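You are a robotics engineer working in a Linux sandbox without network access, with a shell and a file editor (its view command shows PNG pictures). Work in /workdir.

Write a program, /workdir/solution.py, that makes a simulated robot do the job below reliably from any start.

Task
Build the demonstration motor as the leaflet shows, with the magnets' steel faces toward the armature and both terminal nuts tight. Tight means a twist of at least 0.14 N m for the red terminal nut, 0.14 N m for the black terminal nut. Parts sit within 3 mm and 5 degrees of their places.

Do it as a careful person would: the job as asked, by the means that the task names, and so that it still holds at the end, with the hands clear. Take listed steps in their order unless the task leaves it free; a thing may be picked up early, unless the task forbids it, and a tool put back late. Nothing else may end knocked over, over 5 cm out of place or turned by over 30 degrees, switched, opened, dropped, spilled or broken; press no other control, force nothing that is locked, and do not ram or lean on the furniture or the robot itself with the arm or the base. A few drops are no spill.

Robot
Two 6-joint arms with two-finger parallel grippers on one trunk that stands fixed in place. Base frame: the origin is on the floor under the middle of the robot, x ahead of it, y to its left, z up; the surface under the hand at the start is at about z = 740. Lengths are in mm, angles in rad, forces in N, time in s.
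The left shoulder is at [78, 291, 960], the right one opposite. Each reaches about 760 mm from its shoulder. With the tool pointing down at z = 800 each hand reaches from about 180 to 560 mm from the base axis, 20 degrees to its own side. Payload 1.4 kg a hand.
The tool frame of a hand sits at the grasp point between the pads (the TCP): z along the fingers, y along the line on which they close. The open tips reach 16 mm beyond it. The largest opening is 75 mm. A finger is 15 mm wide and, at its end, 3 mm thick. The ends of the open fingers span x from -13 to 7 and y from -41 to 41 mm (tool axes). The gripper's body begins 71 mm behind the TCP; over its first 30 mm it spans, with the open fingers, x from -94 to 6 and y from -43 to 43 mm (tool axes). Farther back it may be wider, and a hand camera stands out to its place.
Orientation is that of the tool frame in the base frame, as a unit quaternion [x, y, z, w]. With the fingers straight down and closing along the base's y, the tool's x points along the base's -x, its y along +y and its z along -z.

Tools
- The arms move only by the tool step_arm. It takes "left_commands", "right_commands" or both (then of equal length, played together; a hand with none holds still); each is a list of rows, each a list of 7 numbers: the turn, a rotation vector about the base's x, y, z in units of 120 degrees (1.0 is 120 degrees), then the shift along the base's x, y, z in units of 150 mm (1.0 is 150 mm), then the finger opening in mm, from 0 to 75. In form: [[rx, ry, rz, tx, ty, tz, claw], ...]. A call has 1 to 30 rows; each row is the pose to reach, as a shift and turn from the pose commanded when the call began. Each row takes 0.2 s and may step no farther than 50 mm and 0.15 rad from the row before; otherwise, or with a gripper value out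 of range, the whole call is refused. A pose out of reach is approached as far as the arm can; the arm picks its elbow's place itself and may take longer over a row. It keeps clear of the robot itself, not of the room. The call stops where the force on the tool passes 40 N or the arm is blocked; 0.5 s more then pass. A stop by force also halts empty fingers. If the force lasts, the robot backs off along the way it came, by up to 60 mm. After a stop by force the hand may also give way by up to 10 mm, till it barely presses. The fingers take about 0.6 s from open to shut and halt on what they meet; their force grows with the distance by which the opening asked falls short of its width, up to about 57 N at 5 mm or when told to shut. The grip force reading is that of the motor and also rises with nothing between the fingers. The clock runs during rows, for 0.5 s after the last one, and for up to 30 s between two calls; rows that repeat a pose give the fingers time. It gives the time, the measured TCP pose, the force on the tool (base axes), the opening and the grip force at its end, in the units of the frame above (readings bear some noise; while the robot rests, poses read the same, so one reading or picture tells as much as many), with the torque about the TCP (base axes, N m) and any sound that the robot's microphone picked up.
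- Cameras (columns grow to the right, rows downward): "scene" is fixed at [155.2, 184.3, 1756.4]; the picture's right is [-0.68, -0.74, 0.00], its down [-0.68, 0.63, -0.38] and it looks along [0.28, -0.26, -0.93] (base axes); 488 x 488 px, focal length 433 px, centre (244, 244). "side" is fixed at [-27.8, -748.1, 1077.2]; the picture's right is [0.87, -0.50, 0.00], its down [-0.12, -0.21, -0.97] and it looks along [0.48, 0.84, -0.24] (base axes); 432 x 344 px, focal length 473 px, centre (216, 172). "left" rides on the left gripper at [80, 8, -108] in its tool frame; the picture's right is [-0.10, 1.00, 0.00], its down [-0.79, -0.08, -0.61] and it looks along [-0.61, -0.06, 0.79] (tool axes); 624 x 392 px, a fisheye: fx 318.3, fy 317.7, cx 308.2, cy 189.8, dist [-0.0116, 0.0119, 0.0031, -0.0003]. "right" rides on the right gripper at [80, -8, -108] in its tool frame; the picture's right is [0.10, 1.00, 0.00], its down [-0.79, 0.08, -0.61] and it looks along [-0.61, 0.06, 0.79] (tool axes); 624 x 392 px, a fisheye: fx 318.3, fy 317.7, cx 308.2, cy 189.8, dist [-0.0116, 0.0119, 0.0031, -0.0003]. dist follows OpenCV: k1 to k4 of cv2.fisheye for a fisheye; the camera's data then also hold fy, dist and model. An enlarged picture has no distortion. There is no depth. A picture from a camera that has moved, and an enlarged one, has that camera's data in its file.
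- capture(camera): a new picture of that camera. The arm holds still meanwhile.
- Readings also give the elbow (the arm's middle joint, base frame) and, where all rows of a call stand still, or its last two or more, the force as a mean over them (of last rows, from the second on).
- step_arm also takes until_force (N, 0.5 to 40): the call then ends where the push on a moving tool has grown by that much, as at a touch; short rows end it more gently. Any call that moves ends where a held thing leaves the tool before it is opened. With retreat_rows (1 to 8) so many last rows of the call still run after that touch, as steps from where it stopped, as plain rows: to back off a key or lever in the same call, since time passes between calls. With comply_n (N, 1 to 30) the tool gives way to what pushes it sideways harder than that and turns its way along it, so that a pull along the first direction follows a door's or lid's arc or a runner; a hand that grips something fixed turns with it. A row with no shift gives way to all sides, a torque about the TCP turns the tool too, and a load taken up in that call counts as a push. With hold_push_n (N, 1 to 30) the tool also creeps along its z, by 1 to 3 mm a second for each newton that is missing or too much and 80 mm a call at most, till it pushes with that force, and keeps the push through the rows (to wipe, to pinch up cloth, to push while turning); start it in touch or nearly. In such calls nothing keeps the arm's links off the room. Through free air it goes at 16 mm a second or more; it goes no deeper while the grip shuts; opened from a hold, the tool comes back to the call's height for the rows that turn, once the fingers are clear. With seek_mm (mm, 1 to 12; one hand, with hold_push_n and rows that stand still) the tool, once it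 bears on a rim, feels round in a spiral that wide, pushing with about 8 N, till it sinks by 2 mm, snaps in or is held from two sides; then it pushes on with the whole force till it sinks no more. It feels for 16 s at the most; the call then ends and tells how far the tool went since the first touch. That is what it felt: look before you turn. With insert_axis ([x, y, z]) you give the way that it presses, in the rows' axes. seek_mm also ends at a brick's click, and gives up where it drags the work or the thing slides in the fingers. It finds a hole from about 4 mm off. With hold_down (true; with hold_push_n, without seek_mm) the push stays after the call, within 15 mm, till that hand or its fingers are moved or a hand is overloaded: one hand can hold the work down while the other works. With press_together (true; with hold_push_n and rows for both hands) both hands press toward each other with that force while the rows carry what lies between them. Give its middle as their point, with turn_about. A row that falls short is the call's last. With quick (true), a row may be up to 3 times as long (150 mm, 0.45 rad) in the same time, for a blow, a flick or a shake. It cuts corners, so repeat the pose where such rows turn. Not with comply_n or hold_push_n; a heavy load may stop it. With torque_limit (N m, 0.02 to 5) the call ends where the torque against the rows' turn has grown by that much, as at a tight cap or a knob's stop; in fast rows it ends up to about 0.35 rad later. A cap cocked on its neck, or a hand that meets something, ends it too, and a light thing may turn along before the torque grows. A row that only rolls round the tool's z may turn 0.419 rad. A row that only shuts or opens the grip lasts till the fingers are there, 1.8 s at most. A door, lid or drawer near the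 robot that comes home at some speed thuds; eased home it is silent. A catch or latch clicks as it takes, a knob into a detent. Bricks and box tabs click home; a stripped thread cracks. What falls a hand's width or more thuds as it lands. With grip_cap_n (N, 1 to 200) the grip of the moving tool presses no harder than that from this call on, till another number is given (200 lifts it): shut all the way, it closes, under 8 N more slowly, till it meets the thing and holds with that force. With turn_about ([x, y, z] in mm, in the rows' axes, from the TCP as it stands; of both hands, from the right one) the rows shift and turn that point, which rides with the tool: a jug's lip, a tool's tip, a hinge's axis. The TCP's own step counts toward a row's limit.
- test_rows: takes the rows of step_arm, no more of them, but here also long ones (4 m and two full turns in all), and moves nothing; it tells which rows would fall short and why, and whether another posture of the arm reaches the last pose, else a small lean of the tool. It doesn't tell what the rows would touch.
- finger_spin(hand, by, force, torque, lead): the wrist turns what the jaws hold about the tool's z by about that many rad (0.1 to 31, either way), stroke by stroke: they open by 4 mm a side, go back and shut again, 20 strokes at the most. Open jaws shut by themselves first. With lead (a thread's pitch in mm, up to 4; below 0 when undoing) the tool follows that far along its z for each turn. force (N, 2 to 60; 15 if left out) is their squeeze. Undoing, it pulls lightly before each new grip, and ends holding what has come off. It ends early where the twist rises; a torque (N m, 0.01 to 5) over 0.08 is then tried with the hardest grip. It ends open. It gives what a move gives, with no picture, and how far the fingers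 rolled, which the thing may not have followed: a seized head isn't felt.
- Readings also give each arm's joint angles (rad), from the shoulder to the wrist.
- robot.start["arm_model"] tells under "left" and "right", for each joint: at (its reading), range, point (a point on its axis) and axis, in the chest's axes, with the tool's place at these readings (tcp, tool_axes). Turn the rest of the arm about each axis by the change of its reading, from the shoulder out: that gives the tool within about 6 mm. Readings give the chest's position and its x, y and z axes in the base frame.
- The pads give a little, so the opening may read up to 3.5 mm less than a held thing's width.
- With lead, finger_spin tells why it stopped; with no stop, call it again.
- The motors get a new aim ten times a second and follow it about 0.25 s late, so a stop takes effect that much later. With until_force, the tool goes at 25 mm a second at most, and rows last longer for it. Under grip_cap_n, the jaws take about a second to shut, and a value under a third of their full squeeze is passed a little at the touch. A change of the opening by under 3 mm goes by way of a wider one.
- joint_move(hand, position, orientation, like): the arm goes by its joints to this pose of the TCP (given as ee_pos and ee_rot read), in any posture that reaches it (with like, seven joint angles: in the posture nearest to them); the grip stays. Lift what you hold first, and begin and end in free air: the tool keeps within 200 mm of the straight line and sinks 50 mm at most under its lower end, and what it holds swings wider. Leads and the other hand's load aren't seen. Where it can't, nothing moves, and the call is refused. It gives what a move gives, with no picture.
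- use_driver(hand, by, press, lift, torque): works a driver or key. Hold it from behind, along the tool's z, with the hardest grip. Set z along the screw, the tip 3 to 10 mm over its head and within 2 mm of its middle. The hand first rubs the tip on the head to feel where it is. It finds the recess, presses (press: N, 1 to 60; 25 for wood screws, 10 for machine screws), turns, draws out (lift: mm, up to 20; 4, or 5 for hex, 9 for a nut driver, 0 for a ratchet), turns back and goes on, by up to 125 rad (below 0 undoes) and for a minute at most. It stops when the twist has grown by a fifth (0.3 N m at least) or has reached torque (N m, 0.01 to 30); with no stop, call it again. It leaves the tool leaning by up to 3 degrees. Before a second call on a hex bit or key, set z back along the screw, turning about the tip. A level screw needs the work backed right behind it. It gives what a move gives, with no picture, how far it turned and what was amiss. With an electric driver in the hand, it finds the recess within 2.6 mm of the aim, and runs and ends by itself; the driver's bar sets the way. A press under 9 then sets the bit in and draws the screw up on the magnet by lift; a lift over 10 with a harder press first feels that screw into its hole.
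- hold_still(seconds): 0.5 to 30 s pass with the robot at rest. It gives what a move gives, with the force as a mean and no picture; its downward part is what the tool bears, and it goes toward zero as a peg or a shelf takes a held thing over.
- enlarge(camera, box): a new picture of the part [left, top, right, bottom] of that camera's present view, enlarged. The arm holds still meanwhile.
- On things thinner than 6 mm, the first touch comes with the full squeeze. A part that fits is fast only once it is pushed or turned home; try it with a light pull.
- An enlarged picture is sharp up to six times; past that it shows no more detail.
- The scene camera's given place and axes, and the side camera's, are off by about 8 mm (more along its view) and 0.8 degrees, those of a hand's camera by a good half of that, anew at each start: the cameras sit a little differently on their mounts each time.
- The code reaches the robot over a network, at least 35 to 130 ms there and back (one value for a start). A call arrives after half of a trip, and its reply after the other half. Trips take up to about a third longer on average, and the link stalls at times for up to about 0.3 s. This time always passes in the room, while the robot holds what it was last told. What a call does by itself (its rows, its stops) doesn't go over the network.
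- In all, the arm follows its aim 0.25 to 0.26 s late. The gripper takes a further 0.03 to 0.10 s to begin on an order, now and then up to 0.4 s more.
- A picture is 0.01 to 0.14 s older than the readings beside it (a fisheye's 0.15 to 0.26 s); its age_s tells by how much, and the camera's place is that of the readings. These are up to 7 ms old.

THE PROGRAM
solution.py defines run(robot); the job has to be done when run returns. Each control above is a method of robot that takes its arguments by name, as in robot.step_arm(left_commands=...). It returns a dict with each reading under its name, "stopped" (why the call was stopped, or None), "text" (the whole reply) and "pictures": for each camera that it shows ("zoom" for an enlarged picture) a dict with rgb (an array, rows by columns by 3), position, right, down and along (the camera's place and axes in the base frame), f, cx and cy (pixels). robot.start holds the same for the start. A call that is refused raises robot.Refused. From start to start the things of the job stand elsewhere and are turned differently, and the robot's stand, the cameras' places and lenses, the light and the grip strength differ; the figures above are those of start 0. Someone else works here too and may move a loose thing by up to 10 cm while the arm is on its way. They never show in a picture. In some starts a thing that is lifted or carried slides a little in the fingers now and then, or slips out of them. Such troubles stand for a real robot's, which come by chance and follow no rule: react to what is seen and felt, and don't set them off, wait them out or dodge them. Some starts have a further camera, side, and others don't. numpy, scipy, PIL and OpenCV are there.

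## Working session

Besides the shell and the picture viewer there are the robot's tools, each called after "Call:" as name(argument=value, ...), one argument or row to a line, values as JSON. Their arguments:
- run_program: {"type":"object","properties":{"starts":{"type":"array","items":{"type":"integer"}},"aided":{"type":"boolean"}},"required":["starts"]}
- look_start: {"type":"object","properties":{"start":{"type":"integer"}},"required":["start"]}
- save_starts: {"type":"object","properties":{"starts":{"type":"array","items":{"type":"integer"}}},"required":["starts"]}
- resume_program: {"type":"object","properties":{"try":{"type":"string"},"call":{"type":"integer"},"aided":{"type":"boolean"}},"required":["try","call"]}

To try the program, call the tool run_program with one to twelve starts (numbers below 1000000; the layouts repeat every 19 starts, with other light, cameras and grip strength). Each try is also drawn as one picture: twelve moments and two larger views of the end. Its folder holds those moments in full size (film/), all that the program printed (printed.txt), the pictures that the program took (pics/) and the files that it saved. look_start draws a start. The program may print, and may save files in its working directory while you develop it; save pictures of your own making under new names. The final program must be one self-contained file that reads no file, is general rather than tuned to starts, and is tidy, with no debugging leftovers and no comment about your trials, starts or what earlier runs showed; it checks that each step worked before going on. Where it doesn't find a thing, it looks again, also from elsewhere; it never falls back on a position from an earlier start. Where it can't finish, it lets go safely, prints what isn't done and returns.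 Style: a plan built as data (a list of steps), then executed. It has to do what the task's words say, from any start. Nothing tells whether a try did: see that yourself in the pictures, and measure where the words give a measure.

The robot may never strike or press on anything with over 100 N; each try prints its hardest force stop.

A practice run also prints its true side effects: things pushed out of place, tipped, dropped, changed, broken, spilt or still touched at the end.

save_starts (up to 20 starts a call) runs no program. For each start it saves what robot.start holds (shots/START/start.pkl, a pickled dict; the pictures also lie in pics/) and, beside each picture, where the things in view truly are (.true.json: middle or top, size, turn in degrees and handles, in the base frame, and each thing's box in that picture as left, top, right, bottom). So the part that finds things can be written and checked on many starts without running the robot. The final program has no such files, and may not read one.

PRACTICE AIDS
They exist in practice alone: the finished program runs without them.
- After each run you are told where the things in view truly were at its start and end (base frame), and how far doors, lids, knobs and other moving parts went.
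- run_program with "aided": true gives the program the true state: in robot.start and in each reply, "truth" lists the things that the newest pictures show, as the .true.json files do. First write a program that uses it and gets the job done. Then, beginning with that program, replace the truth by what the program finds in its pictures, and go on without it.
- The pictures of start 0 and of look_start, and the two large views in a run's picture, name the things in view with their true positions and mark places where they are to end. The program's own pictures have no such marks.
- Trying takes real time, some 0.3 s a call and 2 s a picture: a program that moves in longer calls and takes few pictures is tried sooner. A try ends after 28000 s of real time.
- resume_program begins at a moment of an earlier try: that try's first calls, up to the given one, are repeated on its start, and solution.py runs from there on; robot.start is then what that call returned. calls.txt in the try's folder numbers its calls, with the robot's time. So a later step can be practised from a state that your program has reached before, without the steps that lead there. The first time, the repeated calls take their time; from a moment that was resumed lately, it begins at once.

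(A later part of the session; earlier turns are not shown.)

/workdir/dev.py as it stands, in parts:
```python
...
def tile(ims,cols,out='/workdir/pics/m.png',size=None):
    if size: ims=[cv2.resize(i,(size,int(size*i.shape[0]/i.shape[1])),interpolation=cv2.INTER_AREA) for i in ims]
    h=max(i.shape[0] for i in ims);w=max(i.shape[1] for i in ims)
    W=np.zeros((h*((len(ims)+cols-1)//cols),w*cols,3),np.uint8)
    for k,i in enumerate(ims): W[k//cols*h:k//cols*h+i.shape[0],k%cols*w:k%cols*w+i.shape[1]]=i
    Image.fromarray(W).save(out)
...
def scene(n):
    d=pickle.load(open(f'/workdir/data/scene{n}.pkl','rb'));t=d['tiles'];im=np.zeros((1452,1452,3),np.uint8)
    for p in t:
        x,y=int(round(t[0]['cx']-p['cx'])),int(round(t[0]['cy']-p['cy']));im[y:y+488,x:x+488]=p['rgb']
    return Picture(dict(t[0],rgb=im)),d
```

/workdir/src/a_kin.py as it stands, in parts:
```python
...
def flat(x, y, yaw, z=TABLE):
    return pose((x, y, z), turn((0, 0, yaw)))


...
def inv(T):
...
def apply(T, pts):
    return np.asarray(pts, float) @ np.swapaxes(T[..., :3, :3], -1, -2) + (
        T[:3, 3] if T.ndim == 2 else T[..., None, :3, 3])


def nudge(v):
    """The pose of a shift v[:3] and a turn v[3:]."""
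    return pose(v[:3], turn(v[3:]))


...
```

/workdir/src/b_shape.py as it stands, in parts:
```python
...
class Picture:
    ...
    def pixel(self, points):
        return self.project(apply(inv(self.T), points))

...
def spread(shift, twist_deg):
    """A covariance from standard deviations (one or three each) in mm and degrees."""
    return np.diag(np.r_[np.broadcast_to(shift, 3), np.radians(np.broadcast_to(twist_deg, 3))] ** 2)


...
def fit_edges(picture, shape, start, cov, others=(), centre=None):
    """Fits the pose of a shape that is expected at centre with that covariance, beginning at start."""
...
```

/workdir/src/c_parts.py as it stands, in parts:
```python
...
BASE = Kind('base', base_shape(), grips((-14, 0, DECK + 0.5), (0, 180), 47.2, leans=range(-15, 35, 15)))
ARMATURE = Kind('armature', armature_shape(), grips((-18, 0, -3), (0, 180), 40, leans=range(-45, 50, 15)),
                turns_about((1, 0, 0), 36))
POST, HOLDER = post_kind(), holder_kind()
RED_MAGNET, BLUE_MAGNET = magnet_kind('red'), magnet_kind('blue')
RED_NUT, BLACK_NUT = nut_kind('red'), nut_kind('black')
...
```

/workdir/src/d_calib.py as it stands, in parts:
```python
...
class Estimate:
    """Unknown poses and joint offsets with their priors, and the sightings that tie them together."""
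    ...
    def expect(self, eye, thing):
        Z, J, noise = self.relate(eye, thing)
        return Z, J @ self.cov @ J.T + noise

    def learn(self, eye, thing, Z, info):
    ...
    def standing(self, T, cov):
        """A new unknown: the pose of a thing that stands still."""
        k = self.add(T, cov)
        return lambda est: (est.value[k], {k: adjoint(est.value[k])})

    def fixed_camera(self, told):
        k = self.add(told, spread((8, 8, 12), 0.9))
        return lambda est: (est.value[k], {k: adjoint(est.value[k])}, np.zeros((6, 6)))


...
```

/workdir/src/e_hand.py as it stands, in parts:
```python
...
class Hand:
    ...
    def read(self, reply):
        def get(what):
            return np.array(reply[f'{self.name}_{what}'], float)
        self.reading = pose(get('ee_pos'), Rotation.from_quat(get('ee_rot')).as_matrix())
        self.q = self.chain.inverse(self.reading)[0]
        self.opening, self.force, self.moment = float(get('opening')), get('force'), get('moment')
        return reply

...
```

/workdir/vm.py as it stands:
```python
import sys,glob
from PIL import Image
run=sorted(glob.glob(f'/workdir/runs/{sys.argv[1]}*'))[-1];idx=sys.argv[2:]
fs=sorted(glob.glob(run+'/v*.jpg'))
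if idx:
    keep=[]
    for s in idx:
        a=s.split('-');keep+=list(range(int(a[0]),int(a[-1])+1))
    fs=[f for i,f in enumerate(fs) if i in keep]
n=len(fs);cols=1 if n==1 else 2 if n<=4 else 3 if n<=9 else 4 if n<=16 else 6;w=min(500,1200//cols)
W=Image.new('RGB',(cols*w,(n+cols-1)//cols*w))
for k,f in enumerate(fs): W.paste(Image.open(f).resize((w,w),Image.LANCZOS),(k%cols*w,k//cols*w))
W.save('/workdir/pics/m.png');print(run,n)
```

Call:
run_program(
  starts=[38],
  aided=true,
)

```text
start 38: the program ran to its end; ended at 43 s after 21 calls; force stops 0; side effects: none; picture: runs/021_start38/film.png
truly, at the start (base frame, mm): motor base middle [561.0, 96.0, 760.0], turned -69.0 degrees; armature middle [590.0, 315.0, 774.0], turned -90.0 degrees; bearing post middle [470.0, 330.0, 771.0], turned -90.0 degrees; red field magnet middle [376.0, 15.0, 770.0], turned 122.0 degrees; brush holder middle [555.0, -93.0, 762.0], turned 37.0 degrees; bearing post middle [470.0, 270.0, 771.0], turned -90.0 degrees; blue field magnet middle [311.0, -224.0, 770.0], turned 67.0 degrees; brush holder middle [436.0, -347.0, 762.0], turned 60.0 degrees; red terminal nut middle [459.0, -134.0, 747.0], turned 143.0 degrees; black terminal nut middle [601.0, -83.0, 747.0], turned -3.0 degrees
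truly, at the end (base frame, mm): motor base middle [474.0, 150.0, 760.0], turned -31.0 degrees; armature middle [590.0, 315.0, 774.0], turned -90.0 degrees; bearing post middle [470.0, 330.0, 771.0], turned -90.0 degrees; red field magnet middle [376.0, 15.0, 770.0], turned 122.0 degrees; brush holder middle [555.0, -93.0, 762.0], turned 37.0 degrees; bearing post middle [470.0, 270.0, 771.0], turned -90.0 degrees; blue field magnet middle [311.0, -224.0, 770.0], turned 67.0 degrees; brush holder middle [436.0, -347.0, 762.0], turned 60.0 degrees; red terminal nut middle [459.0, -134.0, 747.0], turned 143.0 degrees; black terminal nut middle [601.0, -83.0, 747.0], turned -3.0 degrees
 base left 0.85 420 [ -3.5   -9.39 -12.5   -2.65   2.48  -3.63]
 base left 0.88 420 [-6.49  6.87  0.59 -0.07  0.13  0.03]
 base left 0.88 420 [-0.96  1.62  0.13  0.13 -0.    0.3 ]
 base left 0.88 420 [-0.22 -1.4  -0.44 -0.43 -0.33  0.31]
[2000.   1000.   1000.1     0.82 2000.   2000.   2000.   2000.  ]
 base left 0.91 420 [-1.06  1.28  0.38 -0.14  0.08  0.28]
at [554.79 114.93 770.04] op 59.0 F [-2.   0.4  0.3] M [ 0.03 -0.05  0.04] 
[ 0.66  0.53  0.33 -0.46  0.03  0.1 ]
 base left 0.84 420 [-0.92  1.2  -0.31  0.04  0.08  0.2 ]
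shut [555.2  115.13 769.64] op 46.8 F [-2.   1.   0.8] M [ 0.09 -0.19  0.06] 
moved [457.35 161.52 769.66] op 46.8 F [ 1.9 -1.  -1.4] M [ 0.09 -0.12 -0.12] 
[-3.6  -1.83  3.23  0.75 -0.81  1.74]
 base left 0.92 420 [ 4.58 -3.25 -0.27  0.05  0.09 -2.15]
[ 4.48 -3.08 -0.    0.    0.   -2.1 ]
```

```bash
cd /workdir; cut -c1-200 runs/021_start38/printed.txt; python3 vm.py 021 3-6
```

```text
 base left 0.85 420 [ -3.5   -9.39 -12.5   -2.65   2.48  -3.63]
 base left 0.88 420 [-6.49  6.87  0.59 -0.07  0.13  0.03]
 base left 0.88 420 [-0.96  1.62  0.13  0.13 -0.    0.3 ]
 base left 0.88 420 [-0.22 -1.4  -0.44 -0.43 -0.33  0.31]
[2000.   1000.   1000.1     0.82 2000.   2000.   2000.   2000.  ]
 base left 0.91 420 [-1.06  1.28  0.38 -0.14  0.08  0.28]
at [554.79 114.93 770.04] op 59.0 F [-2.   0.4  0.3] M [ 0.03 -0.05  0.04] 
[ 0.66  0.53  0.33 -0.46  0.03  0.1 ]
 base left 0.84 420 [-0.92  1.2  -0.31  0.04  0.08  0.2 ]
shut [555.2  115.13 769.64] op 46.8 F [-2.   1.   0.8] M [ 0.09 -0.19  0.06] 
moved [457.35 161.52 769.66] op 46.8 F [ 1.9 -1.  -1.4] M [ 0.09 -0.12 -0.12] 
[-3.6  -1.83  3.23  0.75 -0.81  1.74]
 base left 0.92 420 [ 4.58 -3.25 -0.27  0.05  0.09 -2.15]
[ 4.48 -3.08 -0.    0.    0.   -2.1 ]
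/workdir/runs/021_start38 4
```

View /workdir/pics/m.png

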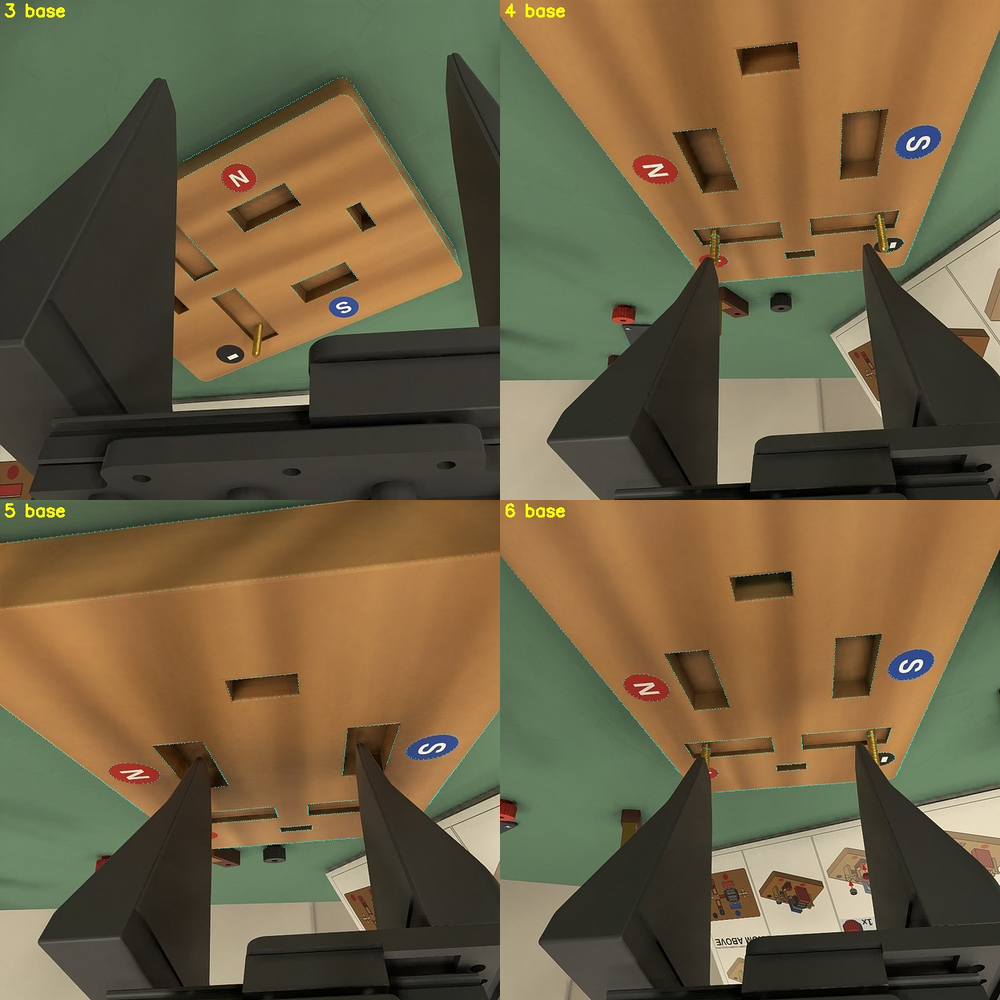

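```bash
cd /workdir
cat > /tmp/c.py <<'E'
exec(open('/workdir/dev.py').read())
K={'motor base':(BASE,740),'armature':(ARMATURE,774),'bearing post':(POST,744),'red field magnet':(RED_MAGNET,740),'blue field magnet':(BLUE_MAGNET,740),'brush holder':(HOLDER,740),'red terminal nut':(RED_NUT,740),'black terminal nut':(BLACK_NUT,740)}
def raster(pic,sh,T):
    lab={};im=np.full(pic.rgb.shape[:2],-1,np.int16);eye=apply(inv(T),pic.T[:3,3])
    fs=[f for f in sh.faces if (eye-f[0][0])@f[1]>0];fs.sort(key=lambda f:-np.linalg.norm(f[0].mean(0)-eye))
    names=[]
    for P,n,paint in fs+sh.marks:
        key=paint+('_top' if abs((T[:3,:3]@n)[2])>.7 else '_side')
        if key not in names: names.append(key)
        cv2.fillConvexPoly(im,np.rint(pic.pixel(apply(T,P))*16).astype(np.int32),names.index(key),shift=4)
    return im,names
S={};out={}
for n in range(20,39):
    pic,d=scene(n)
    t=d['tiles'];a=t[4]['rgb'][:,-6:].mean((0,1));b=t[5]['rgb'][:,:6].mean((0,1))
    tr=[(K[t['name']][0],flat(*t['centre'][:2],np.radians(t['yaw']),K[t['name']][1])) for t in d['truth'] if t['name'] in K and not(n==22 and t['name']=='red terminal nut')]
    est=Estimate();cam=est.fixed_camera(pic.told);fits=[]
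    for k,T in tr:
        th=est.standing(T,spread((.5,.5,.3),(.1,.1,.5)));Z,cov=est.expect(cam,th);pic.T=cam(est)[0]
        best=None;rng=np.random.default_rng(0)
        for i in range(12 if k is BASE else 1):
            f=fit_edges(pic,k.shape,T@nudge(np.linalg.cholesky(cov)@rng.normal(size=6)*(i>0)),cov,(),T)
            if best is None or f.share>best.share: best=f
            if f.share>.7: break
        if best.share>.5: est.learn(cam,th,inv(pic.T)@best.T,best.info)
        fits.append(round(best.share,2))
    pic.T=cam(est)[0];out[n]=pic.T
    L=np.log(pic.soft+8);uv=np.stack([L[...,0]-L[...,1],L[...,2]-L[...,1],L[...,1]],-1)
    g=uv[(uv[...,0]<-.1)&(uv[...,1]<-.1)];m=np.median(g,0)
    print(n,(a/b).round(3),m,g.std(0),fits)
    for k,T in tr:
        im,names=raster(pic,k.shape,T)
        for i,nm in enumerate(names):
            mask=cv2.erode((im==i).astype(np.uint8),np.ones((3,3)))>0
            if mask.sum()>3: v=uv[mask]-m;S.setdefault((k.name.split()[-1],nm),[]).append(v[np.linspace(0,len(v)-1,60).astype(int)])
    S.setdefault(('table',''),[]).append((g-m)[::len(g)//60])
pickle.dump((S,out),open('/workdir/data/colours.pkl','wb'))
ims=[]
for k,v in sorted(S.items()):
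    v=np.vstack(v);print(k,len(v),np.percentile(v,[10,50,90],axis=0).T.round(2).tolist())
    im=np.full((200,200,3),255,np.uint8);cv2.line(im,(50,0),(50,199),(200,200,200));cv2.line(im,(0,110),(199,110),(200,200,200))
    for u in v: cv2.circle(im,(int(50+u[0]*70),int(110-u[1]*70)),1,(int(np.clip(200+u[2]*150,0,255)),0,int(np.clip(-u[2]*200,0,255))),-1)
    cv2.putText(im,' '.join(k),(2,12),0,.45,(0,0,0));ims.append(im)
tile(ims,6)
E
time python3 /tmp/c.py
```

```text
20 [1.02 1.02 1.02] [-0.2  -0.28  4.96] [0.01 0.01 0.15] [0.93, 0.78, 0.83, 0.94, 0.87, 0.76, 0.85, 0.9, 0.9, 0.88]
21 [1. 1. 1.] [-0.14 -0.28  4.85] [0.01 0.01 0.13] [0.94, 0.75, 0.93, 0.86, 0.84, 0.96, 0.69, 0.92, 0.85, 0.94]
22 [1. 1. 1.] [-0.21 -0.27  4.69] [0.01 0.01 0.12] [0.9, 0.82, 0.87, 0.87, 0.86, 0.98, 0.83, 0.86, 0.93]
23 [1.   1.   1.01] [-0.19 -0.3   4.83] [0.01 0.02 0.17] [0.91, 0.74, 0.75, 0.73, 0.9, 0.72, 0.82, 0.85, 0.96, 0.9]
24 [1. 1. 1.] [-0.18 -0.29  4.67] [0.01 0.01 0.15] [0.88, 0.65, 0.68, 0.83, 0.87, 0.68, 0.81, 0.86, 0.91, 0.88]
25 [1. 1. 1.] [-0.16 -0.33  4.77] [0.01 0.01 0.1 ] [0.8, 0.73, 0.77, 0.73, 0.9, 0.91, 0.72, 0.9, 0.95, 0.92]
26 [1. 1. 1.] [-0.17 -0.28  4.88] [0.01 0.01 0.1 ] [0.91, 0.66, 0.68, 0.84, 0.93, 0.69, 0.85, 0.91, 0.94, 0.95]
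27 [1. 1. 1.] [-0.18 -0.26  4.72] [0.01 0.01 0.11] [0.88, 0.75, 0.9, 0.81, 0.86, 0.72, 0.79, 0.91, 0.96, 0.97]
28 [0.99 0.99 0.99] [-0.17 -0.3   4.62] [0.01 0.01 0.1 ] [0.89, 0.68, 0.65, 0.77, 0.8, 0.6, 0.87, 0.8, 0.95, 0.95]
29 [1. 1. 1.] [-0.16 -0.32  4.62] [0.01 0.01 0.11] [0.86, 0.72, 0.76, 0.86, 0.91, 0.79, 0.82, 0.92, 0.96, 0.89]
30 [1.02 1.02 1.02] [-0.19 -0.31  4.58] [0.01 0.01 0.13] [0.9, 0.76, 0.88, 0.78, 0.85, 0.78, 0.83, 0.87, 0.94, 0.95]
31 [1. 1. 1.] [-0.2  -0.27  4.66] [0.01 0.01 0.1 ] [0.89, 0.73, 0.74, 0.84, 0.92, 0.79, 0.85, 0.79, 0.92, 0.93]
32 [1. 1. 1.] [-0.18 -0.29  4.68] [0.01 0.01 0.12] [0.87, 0.72, 0.84, 0.89, 0.87, 0.85, 0.8, 0.91, 0.94, 0.94]
33 [1.   1.01 1.  ] [-0.17 -0.28  4.68] [0.01 0.01 0.12] [0.79, 0.64, 0.74, 0.82, 0.84, 0.7, 0.8, 0.77, 0.92, 0.86]
34 [1.   1.01 1.  ] [-0.16 -0.31  4.78] [0.01 0.01 0.16] [0.84, 0.66, 0.72, 0.97, 0.85, 0.67, 0.9, 0.92, 0.81, 0.86]
35 [1. 1. 1.] [-0.16 -0.26  4.56] [0.01 0.01 0.12] [0.76, 0.67, 0.79, 0.92, 0.86, 0.72, 0.86, 0.83, 0.86, 0.82]
36 [1. 1. 1.] [-0.18 -0.3   4.58] [0.01 0.01 0.13] [0.87, 0.69, 0.72, 0.81, 0.85, 0.78, 0.88, 0.84, 0.94, 0.9]
37 [1. 1. 1.] [-0.2  -0.28  4.81] [0.01 0.01 0.15] [0.85, 0.69, 0.73, 0.88, 0.83, 0.69, 0.92, 0.79, 0.87, 0.85]
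38 [0.92 0.92 0.92] [-0.16 -0.29  4.64] [0.01 0.01 0.16] [0.89, 0.74, 0.77, 0.93, 0.79, 0.87, 0.73, 0.9, 0.89, 0.86]
('armature', 'brass_side') 1020 [[0.25, 0.38, 0.45], [-0.68, -0.37, 0.17], [-1.04, -0.73, -0.07]]
('armature', 'brass_top') 1140 [[0.35, 0.43, 0.49], [-0.72, -0.47, -0.31], [-0.31, 0.29, 0.49]]
('armature', 'brown_side') 840 [[0.78, 0.91, 0.99], [-0.09, -0.02, 0.03], [-1.28, -0.99, -0.89]]
('armature', 'brown_top') 1140 [[0.73, 0.81, 0.98], [-0.06, 0.06, 0.11], [-0.96, -0.62, -0.42]]
('armature', 'copper_side') 1140 [[0.57, 0.8, 0.94], [-0.59, -0.36, -0.09], [-1.33, -0.99, -0.53]]
('armature', 'copper_top') 1140 [[0.67, 0.84, 0.97], [-0.6, -0.42, -0.22], [-1.03, -0.54, 0.16]]
('armature', 'iron_side') 1140 [[0.12, 0.17, 0.22], [0.1, 0.15, 0.2], [-0.72, -0.58, -0.3]]
('armature', 'iron_top') 1140 [[0.22, 0.24, 0.27], [0.16, 0.19, 0.23], [-0.46, -0.16, 0.1]]
('armature', 'steel_side') 180 [[0.1, 0.16, 0.25], [0.01, 0.04, 0.15], [-0.52, -0.38, -0.26]]
('armature', 'steel_top') 1140 [[0.22, 0.25, 0.37], [-0.19, 0.17, 0.2], [-0.02, 0.41, 0.61]]
('base', 'black_top') 1140 [[0.25, 0.27, 0.41], [0.02, 0.16, 0.19], [-0.72, -0.64, 0.31]]
('base', 'blue_top') 1140 [[-0.01, 0.11, 0.23], [0.29, 0.67, 0.78], [-0.37, -0.31, 0.55]]
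('base', 'brass_side') 1020 [[0.43, 0.5, 0.55], [-0.72, -0.57, -0.36], [-0.46, -0.25, 0.19]]
('base', 'brass_top') 1140 [[0.36, 0.44, 0.53], [-0.55, -0.39, -0.3], [-0.16, 0.26, 0.52]]
('base', 'hole_top') 1140 [[0.46, 0.5, 0.66], [-0.42, -0.08, -0.02], [-0.98, -0.41, -0.21]]
('base', 'red_top') 1140 [[0.4, 1.13, 1.25], [-0.0, 0.09, 0.17], [-0.65, -0.56, 0.44]]
('base', 'wood_side') 1020 [[0.32, 0.42, 0.48], [-0.29, -0.23, -0.16], [-0.71, -0.54, -0.36]]
('base', 'wood_top') 1140 [[0.49, 0.52, 0.54], [-0.19, -0.16, -0.12], [-0.06, 0.06, 0.14]]
('holder', 'brown_side') 2100 [[0.3, 0.53, 0.67], [-0.14, -0.08, -0.04], [-1.4, -1.26, -1.02]]
('holder', 'brown_top') 2280 [[0.56, 0.63, 0.69], [-0.33, 0.03, 0.07], [-0.75, -0.65, -0.47]]
('holder', 'copper_side') 2160 [[0.18, 0.34, 0.86], [-0.93, -0.46, -0.17], [-0.99, -0.68, -0.47]]
('holder', 'copper_top') 1320 [[0.48, 0.61, 0.64], [-0.54, -0.47, -0.32], [-0.16, 0.01, 0.43]]
('holder', 'hole_top') 2280 [[0.47, 0.86, 1.01], [-0.07, 0.03, 0.15], [-2.29, -2.02, -1.38]]
('magnet', 'blue_side') 1080 [[-0.27, -0.16, -0.05], [0.34, 0.59, 0.82], [-0.98, -0.69, -0.47]]
('magnet', 'blue_top') 1140 [[-0.08, 0.07, 0.22], [0.32, 0.65, 0.81], [-0.42, -0.29, 0.39]]
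('magnet', 'red_side') 1140 [[0.51, 0.79, 1.12], [-0.09, -0.04, -0.01], [-1.19, -0.82, -0.54]]
('magnet', 'red_top') 1140 [[0.39, 1.03, 1.32], [0.02, 0.08, 0.18], [-0.77, -0.45, 0.46]]
('magnet', 'steel_side') 1260 [[0.0, 0.03, 0.1], [-0.03, -0.01, 0.05], [-0.46, -0.35, -0.28]]
('magnet', 'steel_top') 1560 [[0.2, 0.24, 0.29], [0.12, 0.17, 0.23], [0.2, 0.46, 0.61]]
('nut', 'black_side') 900 [[-0.03, 0.01, 0.07], [-0.08, -0.03, 0.03], [-1.38, -1.17, -0.94]]
('nut', 'black_top') 1140 [[0.21, 0.26, 0.28], [0.11, 0.15, 0.18], [-0.79, -0.59, -0.48]]
('nut', 'hole_top') 2220 [[0.17, 0.32, 1.83], [-0.01, 0.12, 0.2], [-2.3, -1.37, -0.51]]
('nut', 'red_side') 960 [[0.63, 0.99, 1.31], [-0.11, -0.07, -0.01], [-1.32, -1.08, -0.84]]
('nut', 'red_top') 1080 [[0.94, 1.14, 1.32], [0.04, 0.08, 0.13], [-0.75, -0.53, -0.36]]
('post', 'brass_side') 2280 [[0.25, 0.33, 0.51], [-0.77, -0.22, 0.01], [-1.09, -0.81, -0.59]]
('post', 'brass_top') 2280 [[0.37, 0.44, 0.47], [-0.64, -0.52, -0.38], [0.25, 0.4, 0.58]]
('table', '') 1159 [[-0.01, 0.0, 0.01], [-0.01, 0.0, 0.01], [-0.19, -0.0, 0.13]]
real	0m9.775s
user	0m15.315s
sys	0m0.455s
```

View /workdir/pics/m.png

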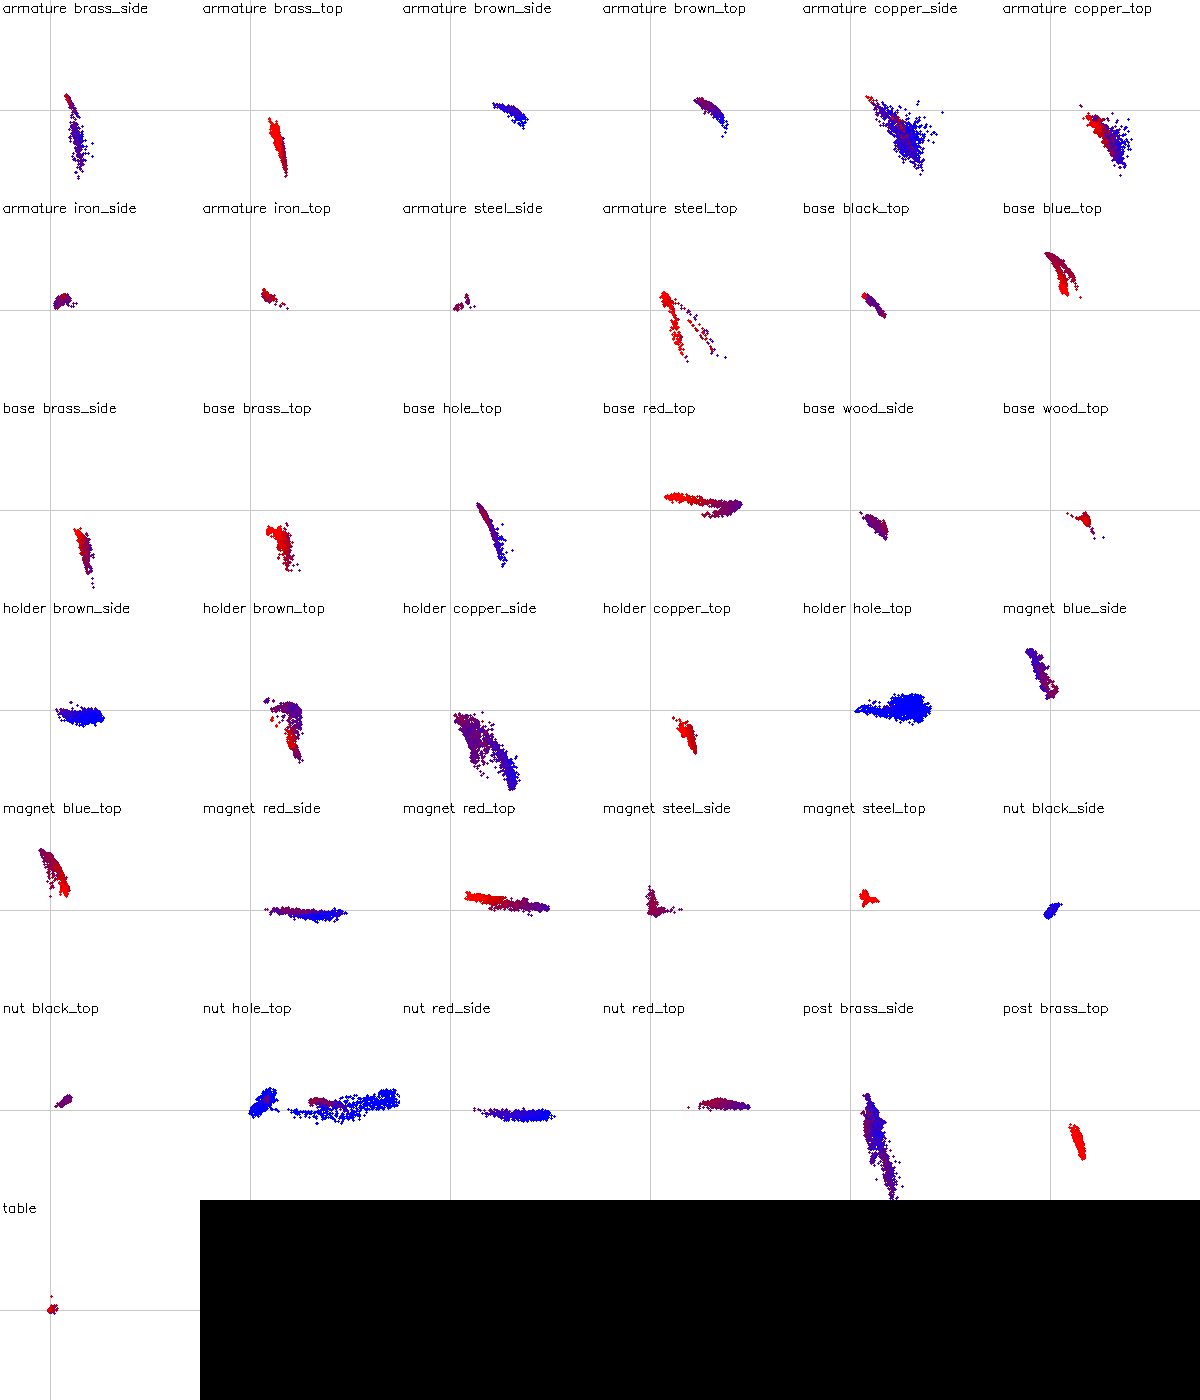

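```bash
cd /workdir; cat > /tmp/r.py <<'E'
exec(open('/workdir/dev.py').read())
S,cams=pickle.load(open('/workdir/data/colours.pkl','rb'))
ims=[]
for n,c in ((22,(470,-450)),(34,(470,-250)),(22,(470,100)),(38,(470,-250))):
    p,d=scene(n);p.T=cams[n]
    Y,X=np.meshgrid(c[1]+np.arange(100,-100,-1/3),c[0]+np.arange(60,-60,-1/3))
    uv=p.pixel(np.stack([X,Y,X*0+742],-1).reshape(-1,3)).reshape(*X.shape,2).astype(np.float32)
    ims.append(np.clip(cv2.remap(p.rgb,uv,None,cv2.INTER_CUBIC)*1.5,0,255).astype(np.uint8));print(p.T[:3,3])
tile(ims,2)
E
python3 /tmp/r.py
```

```text
[ 278.05   71.21 1820.58]
[ 716.35 -168.12 1782.13]
[ 278.05   71.21 1820.58]
[ 288.61   91.92 1802.33]
```

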